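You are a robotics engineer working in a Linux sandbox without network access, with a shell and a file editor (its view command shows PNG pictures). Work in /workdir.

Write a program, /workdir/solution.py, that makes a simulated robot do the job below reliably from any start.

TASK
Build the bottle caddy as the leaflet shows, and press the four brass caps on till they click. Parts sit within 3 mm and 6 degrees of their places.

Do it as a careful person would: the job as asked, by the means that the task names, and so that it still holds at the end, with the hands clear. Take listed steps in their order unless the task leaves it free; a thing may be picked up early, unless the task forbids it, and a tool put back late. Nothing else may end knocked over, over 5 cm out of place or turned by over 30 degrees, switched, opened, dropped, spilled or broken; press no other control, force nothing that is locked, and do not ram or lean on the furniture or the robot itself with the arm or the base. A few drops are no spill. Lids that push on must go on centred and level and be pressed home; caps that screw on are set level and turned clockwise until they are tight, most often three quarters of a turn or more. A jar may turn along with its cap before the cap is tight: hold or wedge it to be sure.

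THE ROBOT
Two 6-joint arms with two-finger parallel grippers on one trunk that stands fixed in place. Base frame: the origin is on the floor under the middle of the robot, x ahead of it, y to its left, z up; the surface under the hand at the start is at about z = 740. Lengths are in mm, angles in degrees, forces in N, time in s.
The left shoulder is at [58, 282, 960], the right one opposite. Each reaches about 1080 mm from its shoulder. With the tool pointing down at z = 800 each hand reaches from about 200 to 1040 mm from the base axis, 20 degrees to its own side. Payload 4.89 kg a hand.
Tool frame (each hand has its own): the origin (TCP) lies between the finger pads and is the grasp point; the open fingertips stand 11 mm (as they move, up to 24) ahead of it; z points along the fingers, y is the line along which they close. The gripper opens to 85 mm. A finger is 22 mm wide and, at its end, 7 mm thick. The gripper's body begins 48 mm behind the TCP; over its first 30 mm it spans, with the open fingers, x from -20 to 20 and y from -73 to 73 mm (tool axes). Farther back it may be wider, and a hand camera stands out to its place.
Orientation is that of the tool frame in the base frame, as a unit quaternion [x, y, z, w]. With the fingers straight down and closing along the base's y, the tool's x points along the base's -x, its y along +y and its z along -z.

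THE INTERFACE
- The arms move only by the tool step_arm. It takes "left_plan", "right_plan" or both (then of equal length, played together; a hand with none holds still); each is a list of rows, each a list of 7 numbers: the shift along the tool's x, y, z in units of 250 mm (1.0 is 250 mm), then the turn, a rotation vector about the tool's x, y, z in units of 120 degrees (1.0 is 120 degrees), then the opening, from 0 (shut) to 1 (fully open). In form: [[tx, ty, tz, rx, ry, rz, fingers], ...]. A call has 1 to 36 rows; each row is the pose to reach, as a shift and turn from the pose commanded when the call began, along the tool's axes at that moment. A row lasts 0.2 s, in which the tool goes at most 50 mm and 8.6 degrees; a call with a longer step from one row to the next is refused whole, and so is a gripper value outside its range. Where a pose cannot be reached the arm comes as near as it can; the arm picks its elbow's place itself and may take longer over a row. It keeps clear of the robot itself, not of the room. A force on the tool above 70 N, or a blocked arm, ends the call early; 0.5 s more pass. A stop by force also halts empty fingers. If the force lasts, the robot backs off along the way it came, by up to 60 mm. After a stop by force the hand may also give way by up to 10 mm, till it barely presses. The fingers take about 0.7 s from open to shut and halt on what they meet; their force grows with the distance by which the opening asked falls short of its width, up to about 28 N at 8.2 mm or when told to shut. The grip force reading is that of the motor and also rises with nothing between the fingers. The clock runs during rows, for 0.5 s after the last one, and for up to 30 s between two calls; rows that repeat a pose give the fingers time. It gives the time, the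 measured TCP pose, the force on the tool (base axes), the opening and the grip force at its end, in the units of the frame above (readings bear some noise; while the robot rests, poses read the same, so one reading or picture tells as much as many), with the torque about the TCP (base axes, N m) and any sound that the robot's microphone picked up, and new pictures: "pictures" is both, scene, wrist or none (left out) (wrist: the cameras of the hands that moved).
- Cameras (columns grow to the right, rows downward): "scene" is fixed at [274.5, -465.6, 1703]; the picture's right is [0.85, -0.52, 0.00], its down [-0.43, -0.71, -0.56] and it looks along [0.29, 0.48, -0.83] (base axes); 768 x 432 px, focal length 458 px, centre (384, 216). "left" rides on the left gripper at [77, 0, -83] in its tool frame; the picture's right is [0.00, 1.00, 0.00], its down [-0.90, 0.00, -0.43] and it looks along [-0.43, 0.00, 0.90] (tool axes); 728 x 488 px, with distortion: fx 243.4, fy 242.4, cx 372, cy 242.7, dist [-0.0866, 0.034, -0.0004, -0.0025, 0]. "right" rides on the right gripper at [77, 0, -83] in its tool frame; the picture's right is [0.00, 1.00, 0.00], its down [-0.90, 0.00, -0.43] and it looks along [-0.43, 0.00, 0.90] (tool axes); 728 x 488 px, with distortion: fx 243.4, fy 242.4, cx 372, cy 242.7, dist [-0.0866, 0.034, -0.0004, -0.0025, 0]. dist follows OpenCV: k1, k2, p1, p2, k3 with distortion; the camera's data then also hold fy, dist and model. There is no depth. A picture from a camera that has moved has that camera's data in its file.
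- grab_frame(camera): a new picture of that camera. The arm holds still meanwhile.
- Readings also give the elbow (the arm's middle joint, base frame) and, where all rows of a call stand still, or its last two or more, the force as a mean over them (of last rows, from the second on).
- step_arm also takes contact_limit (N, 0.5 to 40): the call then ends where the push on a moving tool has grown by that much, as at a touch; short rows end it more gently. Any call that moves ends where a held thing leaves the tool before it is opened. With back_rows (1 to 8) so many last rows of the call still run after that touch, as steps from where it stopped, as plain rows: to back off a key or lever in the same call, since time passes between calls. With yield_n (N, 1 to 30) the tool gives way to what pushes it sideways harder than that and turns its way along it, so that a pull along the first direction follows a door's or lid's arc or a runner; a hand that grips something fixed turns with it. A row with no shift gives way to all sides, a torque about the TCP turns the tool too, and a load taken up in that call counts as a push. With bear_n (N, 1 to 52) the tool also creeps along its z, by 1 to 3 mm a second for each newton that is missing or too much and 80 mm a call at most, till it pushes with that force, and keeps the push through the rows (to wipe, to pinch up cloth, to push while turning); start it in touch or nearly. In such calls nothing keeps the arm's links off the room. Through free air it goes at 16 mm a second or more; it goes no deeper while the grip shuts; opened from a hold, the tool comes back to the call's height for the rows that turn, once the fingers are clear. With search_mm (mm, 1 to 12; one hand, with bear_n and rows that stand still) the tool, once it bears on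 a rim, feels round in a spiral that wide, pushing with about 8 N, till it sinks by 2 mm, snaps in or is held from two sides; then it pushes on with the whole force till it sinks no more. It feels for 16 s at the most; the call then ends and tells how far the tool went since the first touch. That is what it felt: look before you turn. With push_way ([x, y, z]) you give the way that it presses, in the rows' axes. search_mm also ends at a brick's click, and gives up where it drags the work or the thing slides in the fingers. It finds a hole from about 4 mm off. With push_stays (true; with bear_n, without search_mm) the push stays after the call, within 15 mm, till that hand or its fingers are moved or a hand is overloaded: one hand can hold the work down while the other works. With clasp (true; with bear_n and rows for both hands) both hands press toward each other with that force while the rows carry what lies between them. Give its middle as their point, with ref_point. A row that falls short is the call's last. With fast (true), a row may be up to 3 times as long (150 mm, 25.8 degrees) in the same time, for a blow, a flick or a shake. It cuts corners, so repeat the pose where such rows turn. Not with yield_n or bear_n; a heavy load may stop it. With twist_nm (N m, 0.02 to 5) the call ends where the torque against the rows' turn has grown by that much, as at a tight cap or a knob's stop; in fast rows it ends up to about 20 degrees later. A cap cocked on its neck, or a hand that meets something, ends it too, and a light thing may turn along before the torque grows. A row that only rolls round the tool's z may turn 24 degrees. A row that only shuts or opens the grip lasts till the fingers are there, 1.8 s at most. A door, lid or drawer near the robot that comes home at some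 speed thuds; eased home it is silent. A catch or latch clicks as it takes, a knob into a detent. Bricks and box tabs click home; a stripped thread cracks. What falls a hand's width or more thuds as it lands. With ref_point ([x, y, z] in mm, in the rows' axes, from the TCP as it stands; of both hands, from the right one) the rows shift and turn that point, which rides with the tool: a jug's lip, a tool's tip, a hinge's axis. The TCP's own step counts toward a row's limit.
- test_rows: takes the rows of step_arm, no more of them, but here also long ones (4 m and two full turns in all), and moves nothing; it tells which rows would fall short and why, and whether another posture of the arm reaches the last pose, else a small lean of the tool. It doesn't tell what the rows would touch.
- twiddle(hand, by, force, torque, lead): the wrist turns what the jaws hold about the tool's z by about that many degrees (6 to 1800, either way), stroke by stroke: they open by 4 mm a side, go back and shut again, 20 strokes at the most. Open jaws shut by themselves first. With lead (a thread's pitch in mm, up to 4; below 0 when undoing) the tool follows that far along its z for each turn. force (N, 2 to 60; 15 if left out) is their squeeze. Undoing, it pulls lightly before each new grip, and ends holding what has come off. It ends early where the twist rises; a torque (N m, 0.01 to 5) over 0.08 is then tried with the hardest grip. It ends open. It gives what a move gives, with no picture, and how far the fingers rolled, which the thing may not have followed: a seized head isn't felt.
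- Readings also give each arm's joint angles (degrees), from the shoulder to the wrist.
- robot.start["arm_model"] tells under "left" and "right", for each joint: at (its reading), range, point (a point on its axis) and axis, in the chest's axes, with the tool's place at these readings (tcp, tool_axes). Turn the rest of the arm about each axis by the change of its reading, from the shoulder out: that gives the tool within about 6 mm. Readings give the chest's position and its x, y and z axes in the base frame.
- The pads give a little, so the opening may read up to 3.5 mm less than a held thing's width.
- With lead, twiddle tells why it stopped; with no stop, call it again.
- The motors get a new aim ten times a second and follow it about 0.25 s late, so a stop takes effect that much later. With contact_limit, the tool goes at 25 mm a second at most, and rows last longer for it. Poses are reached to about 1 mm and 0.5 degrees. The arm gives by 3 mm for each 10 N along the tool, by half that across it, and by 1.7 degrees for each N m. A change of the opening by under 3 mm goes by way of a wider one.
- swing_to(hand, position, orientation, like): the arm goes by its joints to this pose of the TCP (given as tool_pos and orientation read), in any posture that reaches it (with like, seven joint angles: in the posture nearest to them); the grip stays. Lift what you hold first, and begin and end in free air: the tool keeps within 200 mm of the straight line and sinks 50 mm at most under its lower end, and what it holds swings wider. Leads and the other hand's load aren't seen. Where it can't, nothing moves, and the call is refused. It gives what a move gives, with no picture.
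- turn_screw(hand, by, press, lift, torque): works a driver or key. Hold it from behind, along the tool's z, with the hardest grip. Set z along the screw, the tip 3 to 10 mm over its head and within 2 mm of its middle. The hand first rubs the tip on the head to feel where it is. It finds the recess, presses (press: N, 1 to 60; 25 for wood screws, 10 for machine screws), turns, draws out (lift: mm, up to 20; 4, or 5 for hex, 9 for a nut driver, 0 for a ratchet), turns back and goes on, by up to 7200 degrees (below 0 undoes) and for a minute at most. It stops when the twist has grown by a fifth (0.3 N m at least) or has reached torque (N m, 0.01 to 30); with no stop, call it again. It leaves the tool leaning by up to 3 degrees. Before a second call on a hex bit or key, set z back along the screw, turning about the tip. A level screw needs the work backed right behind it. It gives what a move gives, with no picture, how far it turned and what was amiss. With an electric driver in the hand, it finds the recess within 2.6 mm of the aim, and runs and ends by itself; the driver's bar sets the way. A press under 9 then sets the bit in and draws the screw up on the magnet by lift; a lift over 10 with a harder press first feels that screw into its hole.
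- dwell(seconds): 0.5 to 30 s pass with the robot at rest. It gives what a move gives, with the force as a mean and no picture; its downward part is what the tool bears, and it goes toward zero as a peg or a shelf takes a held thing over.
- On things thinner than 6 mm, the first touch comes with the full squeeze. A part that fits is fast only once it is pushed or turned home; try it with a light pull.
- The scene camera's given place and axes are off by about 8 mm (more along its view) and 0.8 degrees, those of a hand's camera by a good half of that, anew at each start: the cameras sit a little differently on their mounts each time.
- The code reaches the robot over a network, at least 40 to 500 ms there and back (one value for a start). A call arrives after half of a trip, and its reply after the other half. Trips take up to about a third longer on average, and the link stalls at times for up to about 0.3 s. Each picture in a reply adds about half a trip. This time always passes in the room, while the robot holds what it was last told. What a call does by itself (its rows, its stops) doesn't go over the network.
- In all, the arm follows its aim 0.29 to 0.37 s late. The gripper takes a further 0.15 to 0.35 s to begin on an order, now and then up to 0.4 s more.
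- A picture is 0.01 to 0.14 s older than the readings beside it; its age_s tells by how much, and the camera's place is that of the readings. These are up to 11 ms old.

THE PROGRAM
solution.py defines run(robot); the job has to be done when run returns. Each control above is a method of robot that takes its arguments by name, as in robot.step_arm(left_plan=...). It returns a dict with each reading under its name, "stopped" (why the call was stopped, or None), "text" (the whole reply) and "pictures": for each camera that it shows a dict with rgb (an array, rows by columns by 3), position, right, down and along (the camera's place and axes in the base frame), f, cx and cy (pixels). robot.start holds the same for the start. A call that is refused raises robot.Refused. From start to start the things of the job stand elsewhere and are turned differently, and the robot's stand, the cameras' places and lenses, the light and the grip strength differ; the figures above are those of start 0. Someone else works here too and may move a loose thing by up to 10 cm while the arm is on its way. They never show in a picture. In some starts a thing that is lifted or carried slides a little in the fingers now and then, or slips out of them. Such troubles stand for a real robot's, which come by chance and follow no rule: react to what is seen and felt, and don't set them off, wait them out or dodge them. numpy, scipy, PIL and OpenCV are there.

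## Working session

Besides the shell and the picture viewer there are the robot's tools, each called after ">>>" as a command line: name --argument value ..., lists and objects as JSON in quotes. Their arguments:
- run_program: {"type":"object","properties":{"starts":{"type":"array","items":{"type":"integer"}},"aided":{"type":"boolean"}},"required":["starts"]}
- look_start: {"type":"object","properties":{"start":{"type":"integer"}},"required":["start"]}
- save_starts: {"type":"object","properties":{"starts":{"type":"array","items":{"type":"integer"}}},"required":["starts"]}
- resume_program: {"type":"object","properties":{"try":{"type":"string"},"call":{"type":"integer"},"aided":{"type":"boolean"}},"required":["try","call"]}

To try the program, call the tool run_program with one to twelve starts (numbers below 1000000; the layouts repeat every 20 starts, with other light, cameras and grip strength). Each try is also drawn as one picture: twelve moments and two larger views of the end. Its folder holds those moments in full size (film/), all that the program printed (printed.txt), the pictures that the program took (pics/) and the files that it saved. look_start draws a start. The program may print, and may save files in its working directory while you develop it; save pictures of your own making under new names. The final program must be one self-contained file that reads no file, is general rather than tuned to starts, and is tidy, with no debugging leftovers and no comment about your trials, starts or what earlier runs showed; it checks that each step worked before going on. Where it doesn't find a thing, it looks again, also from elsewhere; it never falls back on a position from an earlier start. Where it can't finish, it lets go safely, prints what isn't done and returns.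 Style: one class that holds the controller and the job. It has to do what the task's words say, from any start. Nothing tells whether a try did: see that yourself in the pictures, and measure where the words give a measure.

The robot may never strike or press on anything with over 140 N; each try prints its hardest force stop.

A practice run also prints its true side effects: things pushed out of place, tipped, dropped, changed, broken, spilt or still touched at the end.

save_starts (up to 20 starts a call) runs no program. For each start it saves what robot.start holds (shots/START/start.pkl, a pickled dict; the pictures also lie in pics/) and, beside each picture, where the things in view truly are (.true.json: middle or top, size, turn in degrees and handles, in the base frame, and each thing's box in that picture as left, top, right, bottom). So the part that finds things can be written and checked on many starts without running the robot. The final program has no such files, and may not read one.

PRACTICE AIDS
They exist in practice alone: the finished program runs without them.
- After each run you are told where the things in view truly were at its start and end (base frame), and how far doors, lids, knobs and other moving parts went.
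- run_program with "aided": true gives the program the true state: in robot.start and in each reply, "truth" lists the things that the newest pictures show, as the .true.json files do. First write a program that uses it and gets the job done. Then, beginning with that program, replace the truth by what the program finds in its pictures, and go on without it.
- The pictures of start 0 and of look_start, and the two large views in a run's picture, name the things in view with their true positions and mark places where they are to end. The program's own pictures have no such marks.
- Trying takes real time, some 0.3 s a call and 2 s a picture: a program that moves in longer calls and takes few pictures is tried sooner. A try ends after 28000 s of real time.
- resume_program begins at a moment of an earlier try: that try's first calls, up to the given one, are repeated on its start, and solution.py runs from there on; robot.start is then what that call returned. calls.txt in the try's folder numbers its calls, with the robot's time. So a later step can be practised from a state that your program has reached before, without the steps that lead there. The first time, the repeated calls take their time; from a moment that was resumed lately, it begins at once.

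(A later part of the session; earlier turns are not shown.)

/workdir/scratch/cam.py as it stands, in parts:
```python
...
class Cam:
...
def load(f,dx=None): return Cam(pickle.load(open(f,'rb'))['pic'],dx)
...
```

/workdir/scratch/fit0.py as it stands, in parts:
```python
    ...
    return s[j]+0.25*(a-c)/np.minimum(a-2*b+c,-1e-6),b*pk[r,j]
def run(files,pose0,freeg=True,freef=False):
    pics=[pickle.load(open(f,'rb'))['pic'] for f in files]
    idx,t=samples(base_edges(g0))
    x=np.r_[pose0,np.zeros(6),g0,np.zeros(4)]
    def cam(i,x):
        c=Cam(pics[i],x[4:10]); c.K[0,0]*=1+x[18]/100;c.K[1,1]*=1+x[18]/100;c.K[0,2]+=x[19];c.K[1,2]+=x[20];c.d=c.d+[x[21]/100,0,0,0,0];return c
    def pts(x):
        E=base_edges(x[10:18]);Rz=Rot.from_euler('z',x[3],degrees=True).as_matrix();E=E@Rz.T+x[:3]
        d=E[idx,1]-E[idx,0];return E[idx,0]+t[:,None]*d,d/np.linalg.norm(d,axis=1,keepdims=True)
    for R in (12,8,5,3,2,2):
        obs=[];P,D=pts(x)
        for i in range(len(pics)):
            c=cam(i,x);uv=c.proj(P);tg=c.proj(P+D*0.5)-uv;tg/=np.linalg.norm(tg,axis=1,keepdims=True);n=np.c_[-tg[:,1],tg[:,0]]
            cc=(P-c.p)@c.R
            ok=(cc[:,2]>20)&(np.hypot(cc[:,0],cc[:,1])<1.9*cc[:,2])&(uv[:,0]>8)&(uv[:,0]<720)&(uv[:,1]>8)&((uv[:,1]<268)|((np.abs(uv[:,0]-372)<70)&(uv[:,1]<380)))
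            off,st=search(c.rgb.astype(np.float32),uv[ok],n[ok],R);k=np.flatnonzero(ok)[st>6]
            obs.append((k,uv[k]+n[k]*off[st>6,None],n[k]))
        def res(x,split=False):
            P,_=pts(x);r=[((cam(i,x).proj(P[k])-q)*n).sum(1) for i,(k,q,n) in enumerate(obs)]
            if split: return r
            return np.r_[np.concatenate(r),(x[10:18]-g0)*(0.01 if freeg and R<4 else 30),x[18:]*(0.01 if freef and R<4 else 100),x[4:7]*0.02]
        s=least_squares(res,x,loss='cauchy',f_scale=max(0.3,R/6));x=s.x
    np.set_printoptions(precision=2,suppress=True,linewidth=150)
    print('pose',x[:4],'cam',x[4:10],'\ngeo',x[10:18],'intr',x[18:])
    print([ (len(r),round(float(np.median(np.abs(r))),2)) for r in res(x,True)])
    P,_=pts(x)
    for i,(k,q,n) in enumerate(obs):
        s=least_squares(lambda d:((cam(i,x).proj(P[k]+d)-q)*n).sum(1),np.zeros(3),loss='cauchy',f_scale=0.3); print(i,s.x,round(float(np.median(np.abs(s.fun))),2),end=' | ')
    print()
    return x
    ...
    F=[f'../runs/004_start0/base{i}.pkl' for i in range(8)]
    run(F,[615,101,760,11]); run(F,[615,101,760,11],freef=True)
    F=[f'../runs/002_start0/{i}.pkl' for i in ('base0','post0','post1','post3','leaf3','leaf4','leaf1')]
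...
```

View /workdir/scratch/a.png

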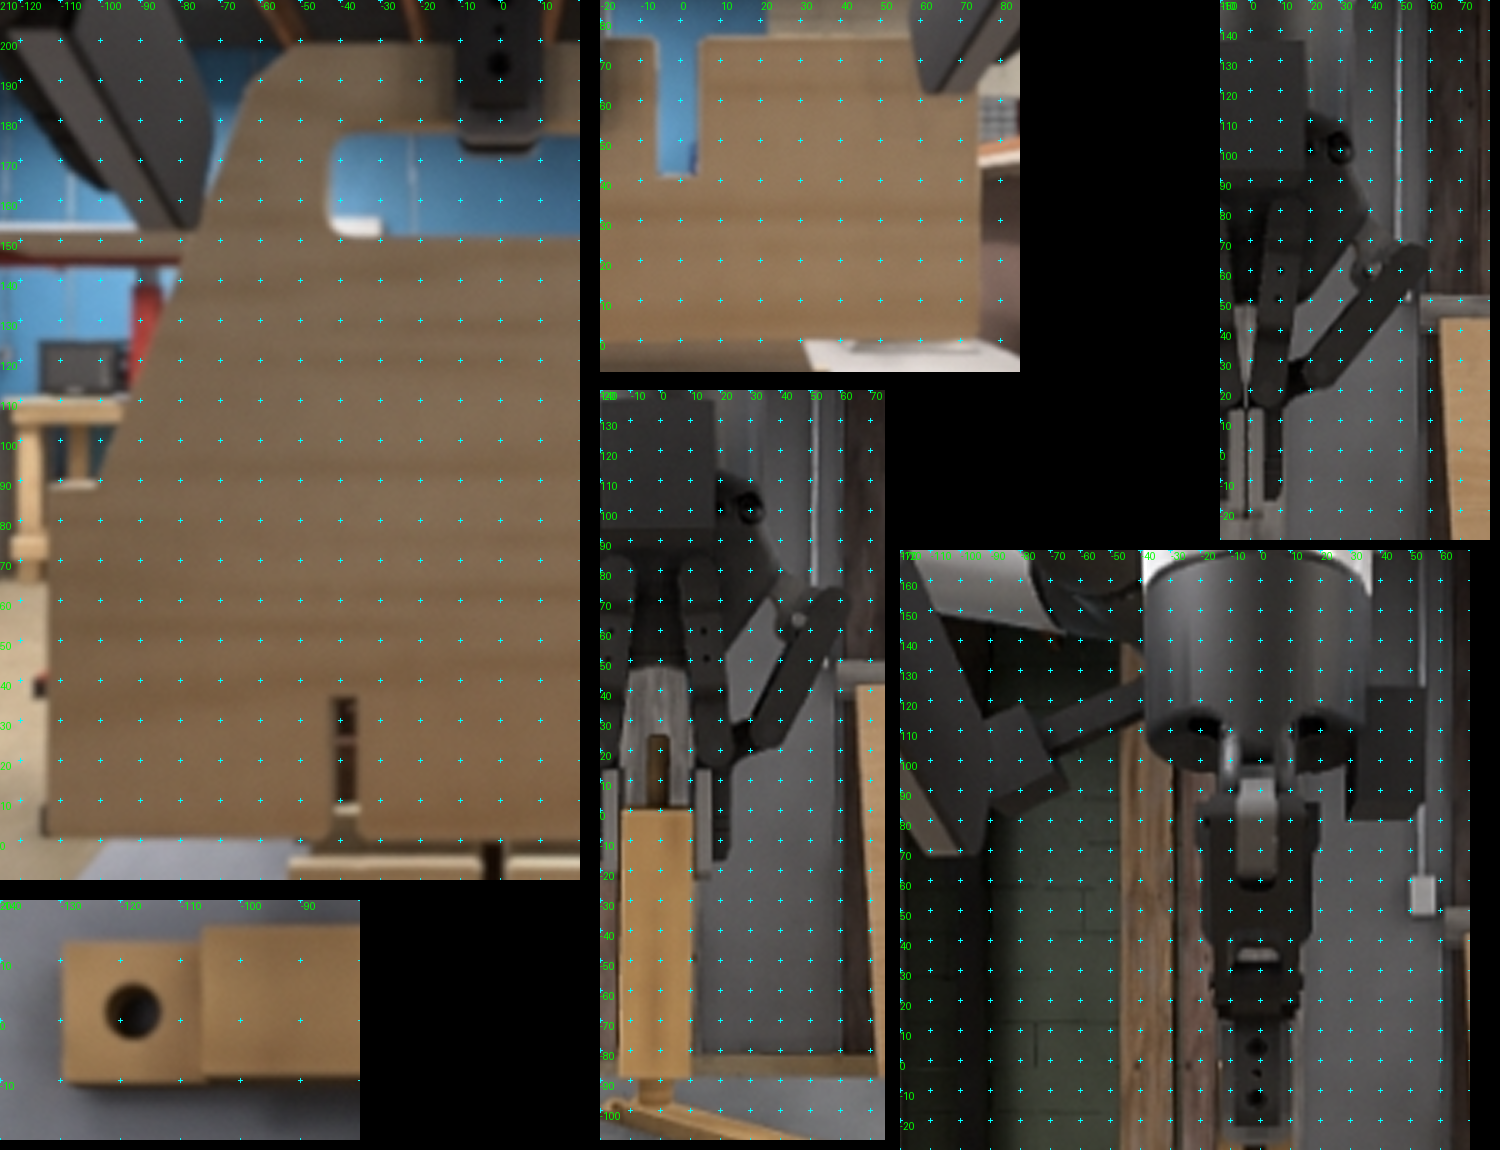

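```bash
cd /workdir/scratch; python3 -c "
from cam import *
import glob
np.set_printoptions(precision=2,suppress=True,linewidth=150)
for h,fs in (('left',sorted(glob.glob('../runs/004_start0/base*.pkl'))+sorted(glob.glob('../runs/004_start0/p*.pkl'))),('right',sorted(glob.glob('../runs/002_start0/[lbp]*.pkl')))):
  for f in fs:
    d=pickle.load(open(f,'rb'));c=Cam(d['pic']);R=Rot.from_quat(d['last'][h+'_orientation']).as_matrix();t=np.array(d['last'][h+'_tool_pos'])
    a=np.radians(25.46);M=np.array([[0,1,0],[-np.cos(a),0,-np.sin(a)],[-np.sin(a),0,np.cos(a)]]).T
    Rt=c.R@M.T
    print(h,f[-10:],Rt.T@(c.p-t),Rot.from_matrix(R.T@Rt).as_rotvec(degrees=True),t,c.p-Rt@[77.4,0,-82.7])
for s in range(6):
    d=pickle.load(open(f'../shots/{s}/start.pkl','rb'))
    for h in('left','right'):
        c=Cam(d['pictures'][h]);Rt=c.R@M.T;print(s,h,Rt.T@(c.p-d[h+'_tool_pos']),end='  ')
    print()
"
```

```text
left /base0.pkl [ 77.33   0.48 -82.99] [-0.1   0.01  0.07] [659.5  98.7 900.6] [659.55  99.19 900.86]
left /base1.pkl [ 76.73   0.27 -83.2 ] [-0.12  0.02  0.13] [615.1 159.7 899.6] [614.7  160.38 899.98]
left /base2.pkl [ 77.41   0.25 -83.47] [ 0.08 -0.01 -0.  ] [614.6  99.5 919.8] [614.59  99.74 920.57]
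left /base3.pkl [ 77.35  -0.51 -83.46] [ 0.13 -0.14  0.04] [614.6  59.6 920.6] [614.14  59.32 921.34]
left /base4.pkl [ 76.47  -0.38 -83.65] [-0.05 -0.13  0.08] [559.9  99.5 899.6] [558.71  99.65 900.28]
left /base5.pkl [ 77.14  -0.38 -83.24] [-0.02 -0.02  0.07] [600.2 102.  801.2] [599.87 101.68 801.74]
left /base6.pkl [ 77.57   0.32 -83.01] [0.08 0.   0.09] [589.8 159.9 790.3] [589.57 160.18 790.61]
left /base7.pkl [ 76.53   0.34 -83.73] [-0.05 -0.01  0.01] [614.9 138.3 788.9] [614.41 139.09 789.93]
left pside0.pkl [ 77.    -0.54 -83.65] [ 0.07 -0.09 -0.01] [578.6 -57.3 950.2] [578.06 -56.61 950.97]
left pside1.pkl [ 76.93  -0.59 -83.58] [ 0.04 -0.11 -0.02] [578.8 -56.8 950.3] [578.21 -56.2  951.1 ]
left pside2.pkl [ 76.93  -0.59 -83.58] [ 0.04 -0.11 -0.02] [578.8 -56.8 950.3] [578.21 -56.2  951.1 ]
left /ptop0.pkl [ 77.15   0.38 -83.54] [ 0.12 -0.03  0.1 ] [596.6 -99.6 902.5] [596.85 -99.23 903.34]
left /ptop1.pkl [ 76.86  -0.82 -83.34] [ 0.08 -0.04  0.04] [ 578.3 -170.2  860. ] [ 577.48 -170.74  860.64]
right /base0.pkl [ 77.62   1.01 -82.05] [0.01 0.06 0.12] [640.   97.1 899.9] [639.68  98.11 899.29]
right /leaf0.pkl [ 77.39   1.35 -83.  ] [-0.03  0.09  0.13] [ 700.    61.5 1020.3] [ 699.93   62.85 1020.6 ]
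right /leaf1.pkl [ 78.06   0.82 -82.37] [ 0.12 -0.11  0.12] [801.2 170.6 990.7] [800.75 171.42 990.13]
right /leaf2.pkl [ 77.78   1.21 -82.43] [ 0.13 -0.    0.  ] [798.4  60.9 991.6] [798.17  62.11 991.19]
right /leaf3.pkl [ 77.86   0.75 -82.48] [ 0.02 -0.01  0.13] [759.1 169.  901.1] [758.78 169.75 900.7 ]
right /leaf4.pkl [ 78.21   0.54 -82.71] [0.03 0.01 0.14] [760.7  61.6 899.4] [759.96  62.14 899.06]
right /post0.pkl [ 77.2    1.22 -82.06] [ 0.08 -0.05  0.04] [598.3 -99.7 960. ] [598.27 -98.48 959.33]
right /post1.pkl [ 77.73   1.13 -81.79] [-0.01 -0.    0.06] [ 560.7 -101.1  909.4] [560.37 -99.97 908.49]
right /post2.pkl [ 75.99   0.53 -82.11] [-0.05  0.16  0.03] [ 559.9 -142.8  901.4] [ 559.37 -141.39  900.81]
right /post3.pkl [ 77.71  -1.01 -82.59] [-0.02 -0.06  0.02] [560.  -39.5 899.1] [558.99 -39.19 898.99]
0 left [ 77.68  -0.01 -83.22]  0 right [ 77.31   0.93 -81.99]  
1 left [ 77.11  -0.54 -83.19]  1 right [ 77.62  -1.24 -82.07]  
2 left [ 77.25  -0.08 -82.94]  2 right [ 77.45   0.14 -82.45]  
3 left [ 77.     0.39 -83.1 ]  3 right [ 76.49   1.2  -82.2 ]  
4 left [ 77.19   0.19 -83.5 ]  4 right [ 77.2    0.75 -82.39]  
5 left [ 76.9   -0.8  -82.91]  5 right [ 77.12  -1.48 -82.29]  
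```

```bash
cd /workdir/scratch; python3 -c "
from cam import *
import glob
np.set_printoptions(precision=2,suppress=True,linewidth=150)
a=np.radians(25.46);M=np.array([[0,1,0],[-np.cos(a),0,-np.sin(a)],[-np.sin(a),0,np.cos(a)]]).T
for h in('left','right'):
  O=[];A=[]
  for s in range(20):
    d=pickle.load(open(f'../shots/{s}/start.pkl','rb'))
    c=Cam(d['pictures'][h]);Rt=c.R@M.T;O.append(Rt.T@(c.p-d[h+'_tool_pos']));A.append(Rot.from_matrix(np.array(d['arm_model'][h]['tool_axes']).T@np.array(d['chest axes'])@Rt).as_rotvec(degrees=True))
  print(h,np.mean(O,0),np.std(O,0),np.mean(A,0),np.std(A,0))
for h,fs in (('left',sorted(glob.glob('../runs/004_start0/[bpg]*.pkl')+glob.glob('../runs/004_start0/?g?.pkl')+glob.glob('../runs/003_start0/l*.pkl'))),('right',sorted(glob.glob('../runs/002_start0/[lbp]*.pkl')+glob.glob('../runs/002_start0/rail*.pkl')+glob.glob('../runs/004_start0/[dh]side*.pkl')))):
  A=[];b=[];T=[]
  for f in fs:
    d=pickle.load(open(f,'rb'));c=Cam(d['pic']);t=np.array(d['last'][h+'_tool_pos']);Rt=c.R@M.T
    A.append(np.c_[Rt,np.eye(3)]);b.append(c.p-t);T.append(np.r_[d['last']['time'],t])
  x=np.linalg.lstsq(np.vstack(A),np.concatenate(b),rcond=None)[0];print(h,x)
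  r=np.array(b)-np.array(A)@x;print(r.std(0))
  for i in np.argsort(np.array(T)[:,0])[::2]: print(T[i].round(),r[i])
"
```

```text
left [ 77.06  -0.01 -83.09] [0.59 0.39 0.34] [ 0.   -0.03  0.03] [0.05 0.05 0.05]
right [ 76.79   0.14 -82.15] [0.86 0.87 0.47] [ 0.   -0.03  0.02] [0.05 0.06 0.05]
left [ 76.86  -0.14 -83.07  -0.41   0.27   0.21]
[0.15 0.18 0.22]
[   8.  949.   94. 1017.] [ 0.19 -0.36 -0.53]
[ 12. 861.  96. 866.] [0.19 0.18 0.12]
[  17.  905. -108.  938.] [ 0.19  0.15 -0.27]
[ 32. 660.  99. 901.] [-0.18  0.24 -0.16]
[ 48. 615. 100. 920.] [-0.14  0.11  0.2 ]
[ 64. 560. 100. 900.] [-0.14 -0.14  0.26]
[ 81. 590. 160. 790.] [-0.38  0.04 -0.27]
[  98.  597. -100.  902.] [0.12 0.24 0.27]
[125. 579. -57. 950.] [ 0.02  0.31 -0.09]
[131. 579. -57. 950.] [-0.04  0.22 -0.06]
[ 140.  581.   50. 1078.] [-0.03  0.12  0.04]
[ 158.  578.   50. 1081.] [-0.08 -0.27  0.18]
[ 175.  610.  518. 1089.] [-0.04 -0.13  0.01]
[ 208.  579.  293. 1001.] [ 0.28 -0.06 -0.18]
right [ 76.84  -0.09 -83.06  -0.76   1.04  -0.87]
[0.18 0.27 0.25]
[   5.  700.   62. 1020.] [0.24 0.41 0.68]
[  9. 798.  61. 992.] [ 0.17  0.27 -0.1 ]
[ 14. 761.  62. 899.] [-0.34 -0.41 -0.03]
[  20.  598. -100.  960.] [0.08 0.27 0.05]
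[  28.  560. -143.  901.] [ 0.13 -0.19 -0.08]
[  43.  521. -276.  800.] [ 0.1  -0.11 -0.19]
[ 183.  610.   99. 1041.] [ 0.21 -0.49  0.02]
[212. 610. 140. 990.] [ 0.12  0.04 -0.05]
```

```bash
cd /workdir/scratch; sed -e "s|    pics=\[pickle.load(open(f,'rb'))\['pic'\] for f in files\]|    pics=[fix(pickle.load(open(f,'rb')),'left' if '004' in f else 'right') for f in files]|" fit0.py > fit1.py; python3 - <<'EOF'
s=open('fit1.py').read()
s=s.replace("def run(","""a_=np.radians(25.46);M_=np.array([[0,1,0],[-np.cos(a_),0,-np.sin(a_)],[-np.sin(a_),0,np.cos(a_)]]).T
def fix(d,h):
    p=d['pic'];c=Cam(p);p['position']=np.array(d['last'][h+'_tool_pos'])+c.R@M_.T@[76.85,0,-83.07];return p
def run(""",1)
s=s.replace("; run(F,[615,101,760,11],freef=True)","")
open('fit1.py','w').write(s)
EOF
python3 fit1.py
```

```text
pose [615.09 100.9  759.22  10.43] cam [ 0.01  2.68 -7.71  0.01  0.49  0.73] 
geo [116.89  79.9   13.39  37.95   7.38 153.22 133.57  96.48] intr [ 0. -0. -0. -0.]
[(392, 0.13), (425, 0.1), (422, 0.07), (413, 0.12), (395, 0.09), (316, 0.13), (244, 0.1), (246, 0.13)]
0 [0.1  0.02 0.05] 0.13 | 1 [-0.04  0.07  0.04] 0.08 | 2 [-0.04 -0.02 -0.03] 0.07 | 3 [-0.15 -0.03  0.06] 0.09 | 4 [ 0.12 -0.03 -0.09] 0.09 | 5 [ 0.03 -0.01  0.09] 0.11 | 6 [0.   0.01 0.05] 0.1 | 7 [-0.03  0.   -0.15] 0.14 | 
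pose [615.07 101.01 760.2   10.64] cam [ 1.49  3.3  -2.49 -0.44 -0.15  0.09] 
geo [116.96  80.1   12.85  38.01   6.88 153.17 133.84  96.83] intr [-0.   -0.   -0.    0.26]
[(406, 0.09), (231, 0.15), (236, 0.1), (248, 0.1), (117, 0.11), (116, 0.13), (77, 0.16)]
0 [ 0.04 -0.07 -0.12] 0.08 | 1 [-0.02 -0.22  0.15] 0.11 | 2 [-0.12 -0.07  0.18] 0.1 | 3 [ 0.03  0.01 -0.09] 0.09 | 4 [-0.15 -0.01  0.1 ] 0.08 | 5 [-0.02  0.16  0.11] 0.07 | 6 [ 0.07 -0.18  0.16] 0.1 | 
```

```bash
cd /workdir/scratch; python3 -c "
from cam import *
import glob
np.set_printoptions(precision=3,suppress=True,linewidth=150)
a=np.radians(25.46);M=np.array([[0,1,0],[-np.cos(a),0,-np.sin(a)],[-np.sin(a),0,np.cos(a)]]).T
for h,fs in (('left',sorted(glob.glob('../runs/004_start0/[bpg]*.pkl')+glob.glob('../runs/004_start0/?g?.pkl')+glob.glob('../runs/003_start0/l*.pkl'))),('right',sorted(glob.glob('../runs/002_start0/[lbp]*.pkl')+glob.glob('../runs/002_start0/rail*.pkl')+glob.glob('../runs/004_start0/[dh]side*.pkl')))):
  A=[];b=[];T=[]
  for f in fs:
    d=pickle.load(open(f,'rb'));c=Cam(d['pic']);Rq=Rot.from_quat(d['last'][h+'_orientation']).as_matrix();Rt=c.R@M.T
    A.append(np.c_[Rt,np.eye(3)]);b.append(Rot.from_matrix(Rt@Rq.T).as_rotvec(degrees=True))
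  x=np.linalg.lstsq(np.vstack(A),np.concatenate(b),rcond=None)[0];print(h,x,np.std(b,0))
  r=np.array(b)-np.array(A)@x;print(r.std(0))
"
```

```text
left [ 0.004 -0.042 -0.009 -0.031  0.042 -0.073] [0.05  0.055 0.042]
[0.048 0.044 0.042]
right [-0.005 -0.018  0.    -0.026  0.009 -0.073] [0.072 0.049 0.055]
[0.071 0.048 0.055]
```

```bash
cd /workdir; df -h . | tail -1; mkdir -p src; cat > src/a_geometry.py <<'EOF'
"""Builds the bottle caddy of the leaflet with two arms.

Every part has a known shape. It is found by fitting that shape's edges to the
pictures of the hand cameras, which are first calibrated on the caddy's base.
Poses are 4 x 4 matrices; lengths are in mm, angles in degrees, forces in N.
"""
from functools import lru_cache
from itertools import product
from types import SimpleNamespace

import cv2
import numpy as np
from scipy.ndimage import gaussian_filter1d
from scipy.spatial import ConvexHull, cKDTree
from scipy.spatial.transform import Rotation

HANDS = ("left", "right")


# ---------------------------------------------------------------- poses

def pose(position=(0, 0, 0), yaw=0.0, pitch=0.0, roll=0.0):
    matrix = np.eye(4)
    matrix[:3, :3] = Rotation.from_euler("ZYX", [yaw, pitch, roll], degrees=True).as_matrix()
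    matrix[:3, 3] = position
    return matrix


def nudge(delta):
    """The pose given by a shift and a rotation vector."""
    matrix = np.eye(4)
    matrix[:3, :3] = Rotation.from_rotvec(delta[3:6], degrees=True).as_matrix()
    matrix[:3, 3] = delta[:3]
    return matrix


def inverse(matrix):
    return np.linalg.inv(matrix)


def offset(start, end):
    """Shift and rotation vector from one pose to another, in the axes of the first."""
    step = inverse(start) @ end
    return np.r_[step[:3, 3], Rotation.from_matrix(step[:3, :3]).as_rotvec(degrees=True)]


def placed(matrix, points):
    return np.asarray(points, float) @ matrix[:3, :3].T + matrix[:3, 3]


def shifted(matrix, shift):
    return pose(shift) @ matrix


def raised(matrix, height):
    return pose((0, 0, height)) @ matrix


def yaw_of(matrix):
    """The turn about the vertical that is left once the tilt is taken out."""
    return np.degrees(np.arctan2(matrix[1, 0] - matrix[0, 1], matrix[0, 0] + matrix[1, 1]))


def tilt_of(matrix):
    return np.degrees(np.arccos(np.clip(matrix[2, 2], -1, 1)))


def wrapped(angle):
    return (angle + 180) % 360 - 180


def length(vector):
    return float(np.linalg.norm(vector))


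DOWN = np.diag([-1.0, 1.0, -1.0, 1.0])
MOUNT = pose((76.85, 0, -83.07), pitch=-25.44) @ pose(yaw=90)


def hand_pose(position, yaw=0.0, pitch=0.0, roll=0.0):
    """Fingers down and the camera behind them; a positive pitch points them ahead."""
    return pose(position, yaw, -pitch, roll) @ DOWN


# ---------------------------------------------------------------- shapes

def box(x, y, z):
    """Corners of a box; each side is a half width or a (from, to) pair."""
    return np.array(list(product(*[s if np.ndim(s) else (-s, s) for s in (x, y, z)])), float)


def slab(outline, half):
    """Corners of an (x, z) outline that is given a thickness along y."""
    return np.array([(x, y, z) for x, z in outline for y in (-half, half)], float)


def lathe(profile, count=48):
    """Points of a (radius, z) profile that is turned about z."""
    angles = np.linspace(0, 2 * np.pi, count, endpoint=False)
    return np.array([(r * np.cos(a), r * np.sin(a), z) for r, z in profile for a in angles])


def loop(points):
    points = np.asarray(points, float)
    return list(zip(points, np.roll(points, -1, 0)))


def rectangle(x, y, half_x, half_y, z):
    return loop([(x + i * half_x, y + j * half_y, z) for i, j in ((-1, -1), (1, -1), (1, 1), (-1, 1))])


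def prism(points, shift):
    """Edges of a flat outline that is swept along a shift."""
    points = np.asarray(points, float)
    return loop(points) + loop(points + shift) + [(p, p + shift) for p in points]


def board(outline, half):
    return prism([(x, -half, z) for x, z in outline], (0, 2 * half, 0))


def mirrored(half_outline):
    return half_outline + [(-x, z) for x, z in reversed(half_outline)]


def solid(corners):
    """A convex body, as its corners and the planes of its faces."""
    hull = ConvexHull(corners)
    return SimpleNamespace(corners=corners[hull.vertices], planes=np.unique(hull.equations.round(4), axis=0),
                           triangles=corners[hull.simplices])


def skin(solids, spacing=8.0):
    """Points that cover the surface of some bodies."""
    points = []
    for a, b, c in np.concatenate([body.triangles for body in solids]):
        n = int(max(length(b - a), length(c - a), length(c - b)) / spacing) + 1
        i, j = np.nonzero(np.add.outer(np.arange(n + 1), np.arange(n + 1)) <= n)
        points.append(a + np.outer(i, b - a) / n + np.outer(j, c - a) / n)
    points = np.concatenate(points)
    first = np.unique(np.round(points / (0.6 * spacing)), axis=0, return_index=True)[1]
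    return np.concatenate([points[first]] + [body.corners for body in solids])


def along_edges(edges, spacing=3.0, inset=1.5):
    """Points on edges, clear of their ends, and the edges' directions there."""
    points, directions = [np.zeros((0, 3))], [np.zeros((0, 3))]
    for a, b in edges:
        size = length(b - a)
        count = int((size - 2 * inset) / spacing) + 1
        steps = np.linspace(inset, size - inset, count) / size if count > 1 else [0.5]
        points.append(a + np.outer(steps, b - a))
        directions.append(np.tile((b - a) / size, (len(steps), 1)))
    return np.concatenate(points), np.concatenate(directions)


def shape(bodies, edges=(), rounds=()):
    """bodies hide and bump; edges, and the contours of the rounds, are what pictures show."""
    solids = [solid(np.asarray(corners, float)) for corners in bodies]
    points, directions = along_edges(edges)
    return SimpleNamespace(solids=solids, skin=skin(solids), points=points, directions=directions, rounds=rounds)


# The origin of the base is the middle of its top, that of a post the middle of its
# shoulder, with the grooves toward +x and +y, and that of the rest the middle of the foot.
BASE_HEIGHT, POST_HEIGHT, DOWEL_TOP, TENON, RAIL_HEIGHT = 20.0, 90.0, 116.0, 13.0, 16.0
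POST_X, POST_Y, DIVIDER_X, GROOVE_DEPTH = 117.0, 80.0, 38.0, 7.0
CAP_RADIUS, CAP_HEIGHT = 10.0, 20.0


def base_shape():
    edges = prism([(-134, -97, 0), (134, -97, 0), (134, 97, 0), (-134, 97, 0)], (0, 0, -BASE_HEIGHT))
    for side in (-1, 1):
        edges += rectangle(side * DIVIDER_X, 0, 3.55, 76.6, 0)
        edges += rectangle(side * POST_X, POST_Y, 6.55, 6.55, 0) + rectangle(side * POST_X, -POST_Y, 6.55, 6.55, 0)
    return shape([box(134, 97, (-BASE_HEIGHT, 0))], edges)


def post_shape():
    section = [(-12, -12), (12, -12), (12, -3.6), (6, -3.6), (6, 3.6), (12, 3.6), (12, 12),
               (3.6, 12), (3.6, 6), (-3.6, 6), (-3.6, 12), (-12, 12)]
    edges = prism([(x, y, 0) for x, y in section], (0, 0, POST_HEIGHT))
    edges += [(np.array([x, y, 0.0]), np.array([x, y, 2 - TENON])) for x in (-6, 6) for y in (-6, 6)]
    edges += rectangle(0, 0, 4, 4, -TENON)
    dowel = [(4, POST_HEIGHT), (4, DOWEL_TOP - 1.5), (2.8, DOWEL_TOP)]
    tenon = np.r_[box(6, 6, (2 - TENON, 0)), box(4, 4, (-TENON, 0))]
    return shape([box(12, 12, (0, POST_HEIGHT)), lathe(dowel, 8), tenon], edges, [lathe(dowel)])


def panel_shape(half, height, notch=()):
    return shape([box(half, 3, (0, height))], board(mirrored([(half, 0), (half, height), *notch]), 3))


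def handle_shape():
    upper = [(101, 89), (63, 188), (52, 200)]
    outline = mirrored([(34.5, 0), (34.5, 35), (41.5, 35), (41.5, 0), (113, 0), (113, 89), *upper])
    hole = mirrored([(38, 151), (43, 156), (43, 172), (38, 177)])
    return shape([box(113, 4.5, (0, 89)), slab(mirrored(upper), 4.5)], board(outline, 4.5) + board(hole, 4.5))


def rail_shape(span, lap_below):
    """A rail whose ends are half as high as its middle, with a hole in each."""
    low, high = (0, 8) if lap_below else (8, 16)
    side = ([(span + 12, 0), (span + 12, 8), (span - 12.5, 8), (span - 12.5, 16)] if lap_below else
            [(span - 12.5, 0), (span - 12.5, 8), (span + 12, 8), (span + 12, 16)])
    edges = board(mirrored(side), 12)
    for x, z in product((-span, span), (low, high)):
        edges += loop(lathe([(4.6, z)], 16) + (x, 0, 0))
    return shape([box(span - 12.5, 12, (0, 16)), box(span + 12, 12, (low, high))], edges)


def cap_shape():
    dome = [(CAP_RADIUS * np.cos(a), CAP_HEIGHT - 6 + 6 * np.sin(a)) for a in np.linspace(0, 1.45, 7)]
    profile = [(CAP_RADIUS, 0)] + dome
    return shape([lathe(profile[:2] + profile[4::3], 10)], rounds=[lathe(profile)])


SHAPES = {
    "base": base_shape(),
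    "divider": panel_shape(76, 77, [(5, 77), (5, 41)]),
    "post": post_shape(),
    "long side": panel_shape(110, 89),
    "short side": panel_shape(73, 89),
    "handle": handle_shape(),
    "long rail": rail_shape(POST_X, True),
    "short rail": rail_shape(POST_Y, False),
    "cap": cap_shape(),
}


def finger_tip(width):
    """How far the fingertips stand ahead of the TCP at an opening."""
    return np.sqrt(57.15 ** 2 - (width / 2 - 5) ** 2) - 33


@lru_cache(maxsize=None)
def gripper_shape(width):
    """The hand in its tool frame; its last body is the camera."""
    inner, tip = width / 2, finger_tip(width)
    elbow = (61 + 12 * (width / 85) ** 2, -64 - 14 * width / 85)
    bodies = [box(16, 24, (-97, -48)), lathe([(39, -95), (39, -170), (46, -172), (46, -290)], 12),
              box((-56, -28), 20, (-126, -80))]
    for side in (-1, 1):
        link = [(14, inner, tip - 38), (14, inner + 14, tip - 38), (14, inner + 27, tip - 45),
                (14, *elbow), (14, elbow[0], elbow[1] - 12), (20, inner + 3, tip - 62), (20, 7, -88), (20, 30, -100)]
        bodies.append(np.r_[box(11, (inner, inner + 7), (tip - 38, tip)),
                            box(11, (inner, inner + 13), (tip - 38, tip - 6))] * (1, side, 1))
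        bodies.append([(i * x, side * y, z) for x, y, z in link for i in (-1, 1)])
    bodies.append(slab([(38, -128), (70, -88), (90, -68), (104, -68), (120, -150), (38, -150)], 21))
    return shape(bodies)


def bodies_of(form, matrix):
    """The bodies of a shape, put at a pose."""
    back = inverse(matrix)
    return [SimpleNamespace(corners=placed(matrix, body.corners), planes=body.planes @ back) for body in form.solids]


def gap(points, bodies, most=40.0):
    """The least distance from points to bodies, negative inside; no more than most."""
    low, high = points.min(0) - most, points.max(0) + most
    least = most
    for body in bodies:
        start, end = body.corners.min(0), body.corners.max(0)
        if (start < high).all() and (end > low).all():
            near = points[((points > start - most) & (points < end + most)).all(1)]
            if len(near):
                by_planes = (near @ body.planes[:, :3].T + body.planes[:, 3]).max(1)
                by_bounds = np.linalg.norm(np.maximum(0, np.maximum(start - near, near - end)), axis=1)
                least = min(least, np.where(by_bounds > 0, np.maximum(by_planes, by_bounds), by_planes).min())
    return least


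def hidden(eye, points, bodies, margin):
    """Which points lie behind the bodies, grown by a margin, as seen from the eye."""
    covered = np.zeros(len(points), bool)
    rays = points - eye
    for body in bodies:
        room = margin - (body.planes[:, :3] @ eye + body.planes[:, 3])
        rate = rays @ body.planes[:, :3].T
        rate[np.abs(rate) < 1e-9] = 1e-9
        share = room / rate
        enter = np.where(rate < 0, share, 0).max(1)
        leave = np.where(rate > 0, share, 1).min(1)
        covered |= np.maximum(enter, 0) < np.minimum(leave, 1)
    return covered

EOF
cat > src/b_vision.py <<'EOF'

# ---------------------------------------------------------------- pictures

def project(view, points, camera=None):
    """Pixels of points, and which of them lie inside the picture."""
    camera = view.camera if camera is None else camera
    local = (points - camera[:3, 3]) @ camera[:3, :3]
    depth = np.maximum(local[..., 2], 1e-3)
    x, y = np.clip(local[..., 0] / depth, -3, 3), np.clip(local[..., 1] / depth, -3, 3)
    k1, k2, p1, p2, k3 = view.dist
    r = x * x + y * y
    radial = 1 + r * (k1 + r * (k2 + r * k3))
    u = (x * radial + 2 * p1 * x * y + p2 * (r + 2 * x * x)) * view.focal[0] + view.centre[0]
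    v = (y * radial + p1 * (r + 2 * y * y) + 2 * p2 * x * y) * view.focal[1] + view.centre[1]
    rows, columns = view.rgb.shape[:2]
    return np.stack([u, v], -1), (local[..., 2] > 20) & (u > 5) & (u < columns - 6) & (v > 5) & (v < rows - 6)


def sample(image, pixels):
    pixels = pixels.astype(np.float32)
    return cv2.remap(image, pixels[..., 0], pixels[..., 1], cv2.INTER_LINEAR, borderMode=cv2.BORDER_REPLICATE)


def contour(view, cloud):
    """Points and directions along the silhouette of a convex cloud."""
    local = placed(inverse(view.camera), cloud)
    if local[:, 2].min() < 20:
        return np.zeros((0, 3)), np.zeros((0, 3))
    ring = cloud[ConvexHull(local[:, :2] / local[:, 2:], qhull_options="QJ").vertices]
    points, directions = along_edges(loop(ring), 1.5, 0.75)
    first = np.unique(np.round(points / 1.2), axis=0, return_index=True)[1]
    return points[first], directions[first]


def visible_edges(view, form, matrix, others):
    """Edge points of a shape that a view can show: their places, pixels and normals."""
    pieces = [(placed(matrix, form.points), form.directions @ matrix[:3, :3].T)]
    pieces += [contour(view, placed(matrix, cloud)) for cloud in form.rounds]
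    points, directions = (np.concatenate(column) for column in zip(*pieces))
    keep = project(view, points)[1]
    eye = view.camera[:3, 3]
    for bodies, margin in ((bodies_of(form, matrix), -0.25), (view.hands, 1.5), (others, 0.8)):
        keep[keep] = ~hidden(eye, points[keep], bodies, margin)
    points, directions = points[keep], directions[keep]
    pixels = project(view, points)[0]
    tangents = project(view, points + directions)[0] - pixels
    scale = np.linalg.norm(tangents, axis=1)
    normals = tangents[:, ::-1] * (-1, 1) / np.maximum(scale, 1e-6)[:, None]
    # Edges that run side by side within the blur cannot be told apart.
    i, j = cKDTree(pixels).query_pairs(6.0, output_type="ndarray").T
    apart = np.abs(((pixels[j] - pixels[i]) * normals[i]).sum(1))
    twins = (np.abs((normals[i] * normals[j]).sum(1)) > 0.95) & (apart > 1.0) & (apart < 3.2)
    keep = scale > 0.2
    keep[i[twins]] = keep[j[twins]] = False
    return SimpleNamespace(points=points[keep], pixels=pixels[keep], normals=normals[keep],
                           weights=np.minimum(1, scale[keep] * 1.5))


def steepness(view, edges, reach):
    """How fast the colour changes across each edge point, every half pixel to either side."""
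    steps = np.arange(-reach - 2, reach + 2.1, 0.5)
    across = edges.pixels[:, None] + steps[:, None] * edges.normals[:, None]
    sideways = (edges.normals[:, ::-1] * (1, -1))[:, None]
    colours = sum(sample(view.rgb, across + k * sideways).astype(np.float32) for k in (-1.2, 0, 1.2)) / 3
    change = 2 * np.linalg.norm(gaussian_filter1d(colours, 1.6, axis=1, order=1), axis=2)
    return steps, change * 130 / (30 + gaussian_filter1d(colours.mean(2), 4, axis=1))


def nearest_edge(steps, steep, reach):
    """For each profile, where its best edge within reach lies, and how distinct that is (0 to 1)."""
    peaks = np.zeros(steep.shape, bool)
    peaks[:, 1:-1] = (steep[:, 1:-1] >= steep[:, :-2]) & (steep[:, 1:-1] > steep[:, 2:])
    merit = peaks * (np.abs(steps) <= reach) * np.minimum(steep, 30) * np.exp(-0.5 * (steps / reach) ** 2)
    rows, best = np.arange(len(steep)), merit.argmax(1).clip(1, len(steps) - 2)
    before, top, after = (steep[rows, best + k] for k in (-1, 0, 1))
    place = steps[best] + np.clip(0.25 * (before - after) / np.minimum(before - 2 * top + after, -1e-6), -0.3, 0.3)
    return place, np.clip((top - 4) / 12, 0, 1) * (merit[rows, best] > 0)


def leverage(view, edges, pivot):
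    """Pixels by which each edge point moves across its edge, for each mm and degree about a pivot."""
    local = placed(inverse(pivot), edges.points)
    moved = [project(view, placed(pivot @ nudge(0.05 * axis), local))[0] for axis in np.eye(6)]
    return np.stack([((pixels - edges.pixels) * edges.normals).sum(1) / 0.05 for pixels in moved], 1)


def robust_step(levers, errors, weights, prior, pull, scale):
    """A least squares step that disregards outliers, and the information that it rests on."""
    step = np.zeros(levers.shape[1])
    for _ in range(6):
        trust = weights / (1 + ((errors - levers @ step) / scale) ** 2)
        information = levers.T @ (levers * trust[:, None]) + np.diag(prior)
        step = np.linalg.solve(information, levers.T @ (trust * errors) + prior * pull)
    return step, information


def best_shift(levers, steep, weights, centre, spread):
    """The change of pose, within twice its spread, that lays most edge points on edges."""
    merit = np.minimum(steep / 20, 1)
    merit = (merit - 0.6 * gaussian_filter1d(merit, 7, axis=1)) * weights[:, None]
    random = np.random.default_rng(0)
    rows, middle = np.arange(len(merit)), merit.shape[1] // 2
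    tries = np.r_[[np.zeros(6)], centre + random.uniform(-2, 2, (3000, 6)) * spread]
    for share in (0.25, 0.1, 0.04, 0.0):
        columns = np.clip(np.rint(2 * tries @ levers.T).astype(int) + middle, 0, 2 * middle)
        scores = merit[rows, columns].sum(1) * np.exp(-0.015 * (((tries - centre) / spread) ** 2).sum(1))
        best = tries[np.argsort(-scores)[:30]]
        tries = np.r_[best, best.repeat(20, 0) + random.normal(0, share, (600, 6)) * spread]
    return best[0]


def fit(views, form, guess, spread, others=(), pivot=None):
    """Fits a shape's pose to the edges in some views.

    spread says how far off the guess may be, in shifts and turns about the pivot (else about the
    guess). The result has the pose, its uncertainty, how many edge points should show, and the
    share of them that do.
    """
    pivot = guess if pivot is None else pivot
    spread = np.maximum(np.asarray(spread, float), 1e-3)
    rest, delta = inverse(pivot) @ guess, np.zeros(6)
    for stage in ("wide", "wide", 2.5, 1.5, 1.5):
        frame = pivot @ nudge(delta)
        seen = [(view, visible_edges(view, form, frame @ rest, others)) for view in views]
        seen = [(view, edges) for view, edges in seen if len(edges.points)]
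        if sum(len(edges.points) for _, edges in seen) < 8:
            return SimpleNamespace(pose=guess, error=spread, count=0, support=0.0)
        levers = np.concatenate([leverage(view, edges, frame) for view, edges in seen])
        weights = np.concatenate([edges.weights for _, edges in seen])
        reach = stage
        if stage == "wide":
            reach = int(np.clip(2 * np.percentile(np.linalg.norm(levers * spread, axis=1), 90), 3, 40))
        profiles = [steepness(view, edges, reach) for view, edges in seen]
        steps, steep = profiles[0][0], np.concatenate([profile for _, profile in profiles])
        if stage == "wide":
            some = slice(None, None, len(steep) // 700 + 1)
            step = best_shift(levers[some], steep[some], weights[some], -delta, spread)
        else:
            errors, clear = nearest_edge(steps, steep, reach)
            step, information = robust_step(levers, errors, 0.5 * weights * clear, spread ** -2, -delta, 0.5)
        delta = offset(pivot, frame @ nudge(step))
    support = (weights * np.minimum(1, 2 * clear) * (np.abs(errors - levers @ step) < 0.9)).sum() / weights.sum()
    return SimpleNamespace(pose=pivot @ nudge(delta) @ rest, error=np.sqrt(np.diag(np.linalg.inv(information))),
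                           count=weights.sum(), support=support)


def calibrate(views, base, others=()):
    """Finds how a camera sits on its hand, and the base's pose, from views of the base."""
    change = np.zeros(10)
    prior = np.array([4, 4, 5, 0.6, 0.6, 0.6, 20, 20, 10, 10.0]) ** -2
    for reach in (14, 9, 6, 4, 2.5, 1.5, 1.5):
        mount, matrix = MOUNT @ nudge(change[:6]), base @ pose(change[6:9], change[9])
        rows = []
        for view in views:
            view.camera = view.tool @ mount
            edges = visible_edges(view, SHAPES["base"], matrix, others)
            if len(edges.points):
                errors, clear = nearest_edge(*steepness(view, edges, reach), reach)
                levers = np.c_[-leverage(view, edges, view.camera), leverage(view, edges, matrix)[:, [0, 1, 2, 5]]]
                rows.append((levers, errors, edges.weights * clear, edges.weights))
        levers, errors, trust, weights = (np.concatenate(column) for column in zip(*rows))
        step = robust_step(levers, errors, 0.5 * trust, prior, -change, max(0.4, reach / 5))[0]
        change += step
    support = (trust * (np.abs(errors - levers @ step) < 0.7)).sum() / weights.sum()
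    return SimpleNamespace(mount=MOUNT @ nudge(change[:6]), pose=base @ pose(change[6:9], change[9]), support=support)

EOF
cat > src/c_motion.py <<'EOF'

class CaddyBuilder:
    """Holds the controller of both arms and the job."""

    def __init__(self, robot):
        self.robot = robot
        self.reply = robot.start
        self.tool, self.width, self.force, self.torque, self.aim, self.opening = {}, {}, {}, {}, {}, {}
        self.mount = {hand: MOUNT for hand in HANDS}
        self.shoulder = {hand: np.add(robot.start["arm_model"][hand]["point"][0], robot.start["chest position"])
                         for hand in HANDS}
        self.twists = {hand: [] for hand in HANDS}
        self.sounds = []
        self.read(robot.start)
        for hand in HANDS:
            self.aim[hand], self.opening[hand] = self.tool[hand], min(85.0, self.width[hand])

    # ------------------------------------------------------------ controller

    def read(self, reply):
        self.reply = reply
        for hand in HANDS:
            self.tool[hand] = pose(reply[f"{hand}_tool_pos"])
            self.tool[hand][:3, :3] = Rotation.from_quat(reply[f"{hand}_orientation"]).as_matrix()
            self.width[hand] = reply[f"{hand}_gripper_width"]
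            self.force[hand] = np.array(reply.get(f"{hand}_mean force", reply[f"{hand}_force"]))
            self.torque[hand] = np.array(reply[f"{hand}_wrist_torque"])

    def view_of(self, hand, picture):
        """A picture with its camera's pose. The tool's reading gives the place; the camera's
        own data give the axes more finely, once their slight steady error is taken out."""
        axes = Rotation.from_matrix(np.c_[picture["right"], picture["down"], picture["along"]] @ MOUNT[:3, :3].T)
        self.twists[hand].append((Rotation.from_matrix(self.tool[hand][:3, :3]) * axes.inv()).as_rotvec())
        tool = self.tool[hand].copy()
        tool[:3, :3] = (Rotation.from_rotvec(np.mean(self.twists[hand][-12:], 0)) * axes).as_matrix()
        self.tool[hand] = tool
        other = HANDS[hand == "left"]
        hands = bodies_of(gripper_shape(round(self.width[hand])), tool)[:-1]
        hands += bodies_of(gripper_shape(round(self.width[other])), self.tool[other])
        return SimpleNamespace(hand=hand, rgb=picture["rgb"], tool=tool, camera=tool @ self.mount[hand], hands=hands,
                               focal=(picture["f"], picture.get("fy", picture["f"])),
                               centre=(picture["cx"] - 0.5, picture["cy"] - 0.5), dist=picture.get("dist", np.zeros(5)))

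    def look(self, hand):
        return self.view_of(hand, self.robot.grab_frame(camera=hand)["pictures"][hand])

    def heading(self, hand, tool):
        """The direction of the arm's plane when the tool is at a pose."""
        x, y, _ = placed(tool, (0, 0, -242)) - self.shoulder[hand]
        side = 1 if hand == "left" else -1
        return np.degrees(np.arctan2(y, x) + side * np.arcsin(min(1, 134 / np.hypot(x, y))))

    def wrist_turn(self, hand, tool):
        return wrapped(yaw_of(tool @ DOWN) - self.heading(hand, tool))

    def spare_reach(self, hand, tool):
        """How much farther the arm could stretch at a pose; negative where it cannot get there."""
        heading = np.radians(self.heading(hand, tool))
        across = np.array([-np.sin(heading), np.cos(heading), 0])
        link = np.cross(tool[:3, 2], across)
        wrist = placed(tool, (0, 0, -242)) - 100 * link / max(length(link), 1e-6) - self.shoulder[hand]
        stretch = length(wrist - across * (wrist @ across))
        return min(808 - stretch, stretch - 220, 10 * (168 - abs(self.wrist_turn(hand, tool))))

    def line(self, hand, start, end, step=45.0, turn=8.0):
        """Poses along a straight line; the wrist turns the way that its range allows."""
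        yaws = [yaw_of(end_pose @ DOWN) for end_pose in (start, end)]
        leans = [pose(yaw=-yaw) @ end_pose for yaw, end_pose in zip(yaws, (start, end))]
        swing = (self.wrist_turn(hand, end) - self.wrist_turn(hand, start)
                 + wrapped(self.heading(hand, end) - self.heading(hand, start)))
        lean, shift = offset(*leans) * (0, 0, 0, 1, 1, 1), end[:3, 3] - start[:3, 3]
        count = int(max(length(shift) / step, (abs(swing) + length(lean)) / turn)) + 1
        poses = []
        for share in np.arange(1, count + 1) / count:
            poses.append(pose(yaw=yaws[0] + share * swing) @ leans[0] @ nudge(share * lean))
            poses[-1][:3, 3] = start[:3, 3] + share * shift
        return poses

    def play(self, hand, poses, opening=None, **options):
        """Sends poses as rows. Returns why the arm was stopped, or None."""
        if opening is not None:
            self.opening[hand] = opening
        poses = list(poses)
        while poses:
            steps = [offset(self.aim[hand], target) for target in poses[:36]]
            count = next((i for i, step in enumerate(steps) if length(step[3:]) > 170), len(steps))
            rows = [[*map(float, step[:3] / 250), *map(float, step[3:] / 120), float(self.opening[hand] / 85)]
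                    for step in steps[:count]]
            self.read(self.robot.step_arm(**{f"{hand}_plan": rows}, pictures="none", **options))
            self.aim[hand], poses = poses[count - 1], poses[count:]
            miss = offset(self.aim[hand], self.tool[hand])
            slack = 4 + 0.4 * length(self.force[hand])
            if self.reply["stopped"] or length(miss[:3]) > slack or length(miss[3:]) > 3:
                self.aim[hand] = self.tool[hand]
                return self.reply["stopped"] or "the pose was not reached"
        return None

    def move(self, hand, *targets, opening=None, step=45.0, turn=8.0, rest=1, **options):
        poses = []
        for target in targets:
            poses += self.line(hand, poses[-1] if poses else self.aim[hand], target, step, turn)
        return self.play(hand, poses + poses[-1:] * rest, opening, **options)

    def grip(self, hand, opening):
        return self.play(hand, [self.aim[hand]] * 2, opening)

EOF
cat > src/dev_log.py <<'EOF'

import pickle as _pickle
class Dev(CaddyBuilder):
    def __init__(self, robot):
        self.metas=[]; self.tag=''; self.verbose=True
        np.set_printoptions(precision=2,suppress=True,linewidth=200)
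        super().__init__(robot)
    def view_of(self,hand,picture):
        v=super().view_of(hand,picture)
        m={k:x for k,x in vars(v).items() if k!='rgb'}; m['tag']=self.tag; m['time']=self.reply['time']; m['sum']=int(v.rgb[::7,::7].sum()); m['width']=self.width[hand]
        v.index=len(self.metas); self.metas.append(m)
        return v
    def play(self,hand,poses,opening=None,**o):
        r=super().play(hand,poses,opening,**o)
        if self.verbose:
            extra={k:v for k,v in self.reply.items() if not k.startswith(('left','right','chest')) and k not in('text','pictures','truth','time','stopped')}
            print('   ',hand[0],self.reply['time'],len(poses),self.tool[hand][:3,3],'yaw %.1f'%yaw_of(self.tool[hand]@DOWN),'d',self.tool[hand][:3,3]-poses[-1][:3,3],'F',self.force[hand],'T',self.torque[hand],'w',self.width[hand],r or '',extra or '',o or '')
        return r
    def save(self):
        _pickle.dump(self.metas,open('metas.pkl','wb'))
        print(' '*1600)
EOF
cat > scratch/exp1.py <<'EOF'
def run(robot):
    c=Dev(robot)
    try:
        for h in HANDS: c.tag='start'; c.view_of(h,robot.start['pictures'][h])
        b=[t for t in robot.start['truth'] if t['name']=='caddy base'][0]
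        x,y,_=b['centre']
        c.move('right',hand_pose((x-30,-480,1040)))
        for h,side in (('left',1),('right',-1)):
            if h=='right':
                c.tag='survey'
                c.look(h)
                for p in ((x+130,-430,1000),(x+130,y-280,1000),(x-30,y-260,1000)):
                    c.move(h,hand_pose(p)); c.look(h)
            c.tag='cal'
            mid=-35*side
            for (ax,ay,az),yaw,pitch,roll in (((0,0,230),0,-10,0),((110,0,190),0,-35,0),((-130,0,190),0,20,0),((0,-110,200),90,10,0),((0,0,170),150*side,-10,0),((0,110,200),-90,10,0)):
                pass
            for dist,yaw,pitch,roll in ((230,0,-10,0),(200,0,-35,0),(200,0,25,0),(170,90,-10,0),(200,90,-35,0),(200,-90,-35,0),(170,-90,0,0))[:]:
                T=hand_pose((x,y,760),mid+yaw*side,pitch,roll)@pose((-45,0,-dist))
                T[2,3]=max(T[2,3],925)
                print(h,c.spare_reach(h,T))
                if c.spare_reach(h,T)<0: continue
                c.move(h,T,fast=True,step=60,turn=16,rest=2); c.look(h)
            if h=='left':
                c.tag='survey'
                c.move(h,hand_pose((x,y+200,1030)),fast=True,step=60,turn=16,rest=2); c.look(h)
                c.move(h,hand_pose((x,y+330,1030))); c.look(h)
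                c.move(h,hand_pose((450,520,1050)))
        c.move('right',hand_pose((500,-300,1000)))
        if abs(x-615)<1:
          for size in (0.1,0.2,0.4,0.7,1.0):
            print('size',size)
            for k in range(6): c.move('right',shifted(c.aim['right'],(size,0,0)),rest=k//3)
          for size in (0.1,0.3,0.6):
            print('slow',size)
            for k in range(4): c.move('right',raised(c.aim['right'],-size*7.9),step=size,rest=0)
    finally: c.save()
EOF
cat src/a_geometry.py src/b_vision.py src/c_motion.py src/dev_log.py scratch/exp1.py > solution.py; time python3 -c "
import solution as s
print({k:(len(v.points),len(v.skin)) for k,v in s.SHAPES.items()}, len(s.gripper_shape(20).skin)); print(s.MOUNT.round(3))
import pickle
class R: start=pickle.load(open('shots/0/start.pkl','rb'))
c=s.CaddyBuilder(R())
for h in s.HANDS: print(c.heading(h,c.tool[h]),c.wrist_turn(h,c.tool[h]),c.spare_reach(h,c.tool[h]))
print(c.spare_reach('left',s.hand_pose((949,-105,1016),0,45)),c.spare_reach('left',s.hand_pose((977,356,800))))
"
```

```text
/dev/vda        252G  1.6G   80G   2% /
{'base': (912, 3920), 'divider': (362, 882), 'post': (452, 328), 'long side': (416, 1360), 'short side': (316, 1006), 'handle': (808, 2740), 'long rail': (486, 604), 'short rail': (388, 471), 'cap': (0, 93)} 4567
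[[  0.     -0.903  -0.43   76.85 ]
 [  1.      0.      0.      0.   ]
 [  0.     -0.43    0.903 -83.07 ]
 [  0.      0.      0.      1.   ]]
-0.6274640412342566 0.742055562063257 272.4520779418098
-6.977071640083011 6.977071640083011 287.6334846832725
-12.305577244871756 -5.4711540930900355
real	0m1.032s
user	0m0.716s
sys	0m0.145s
```

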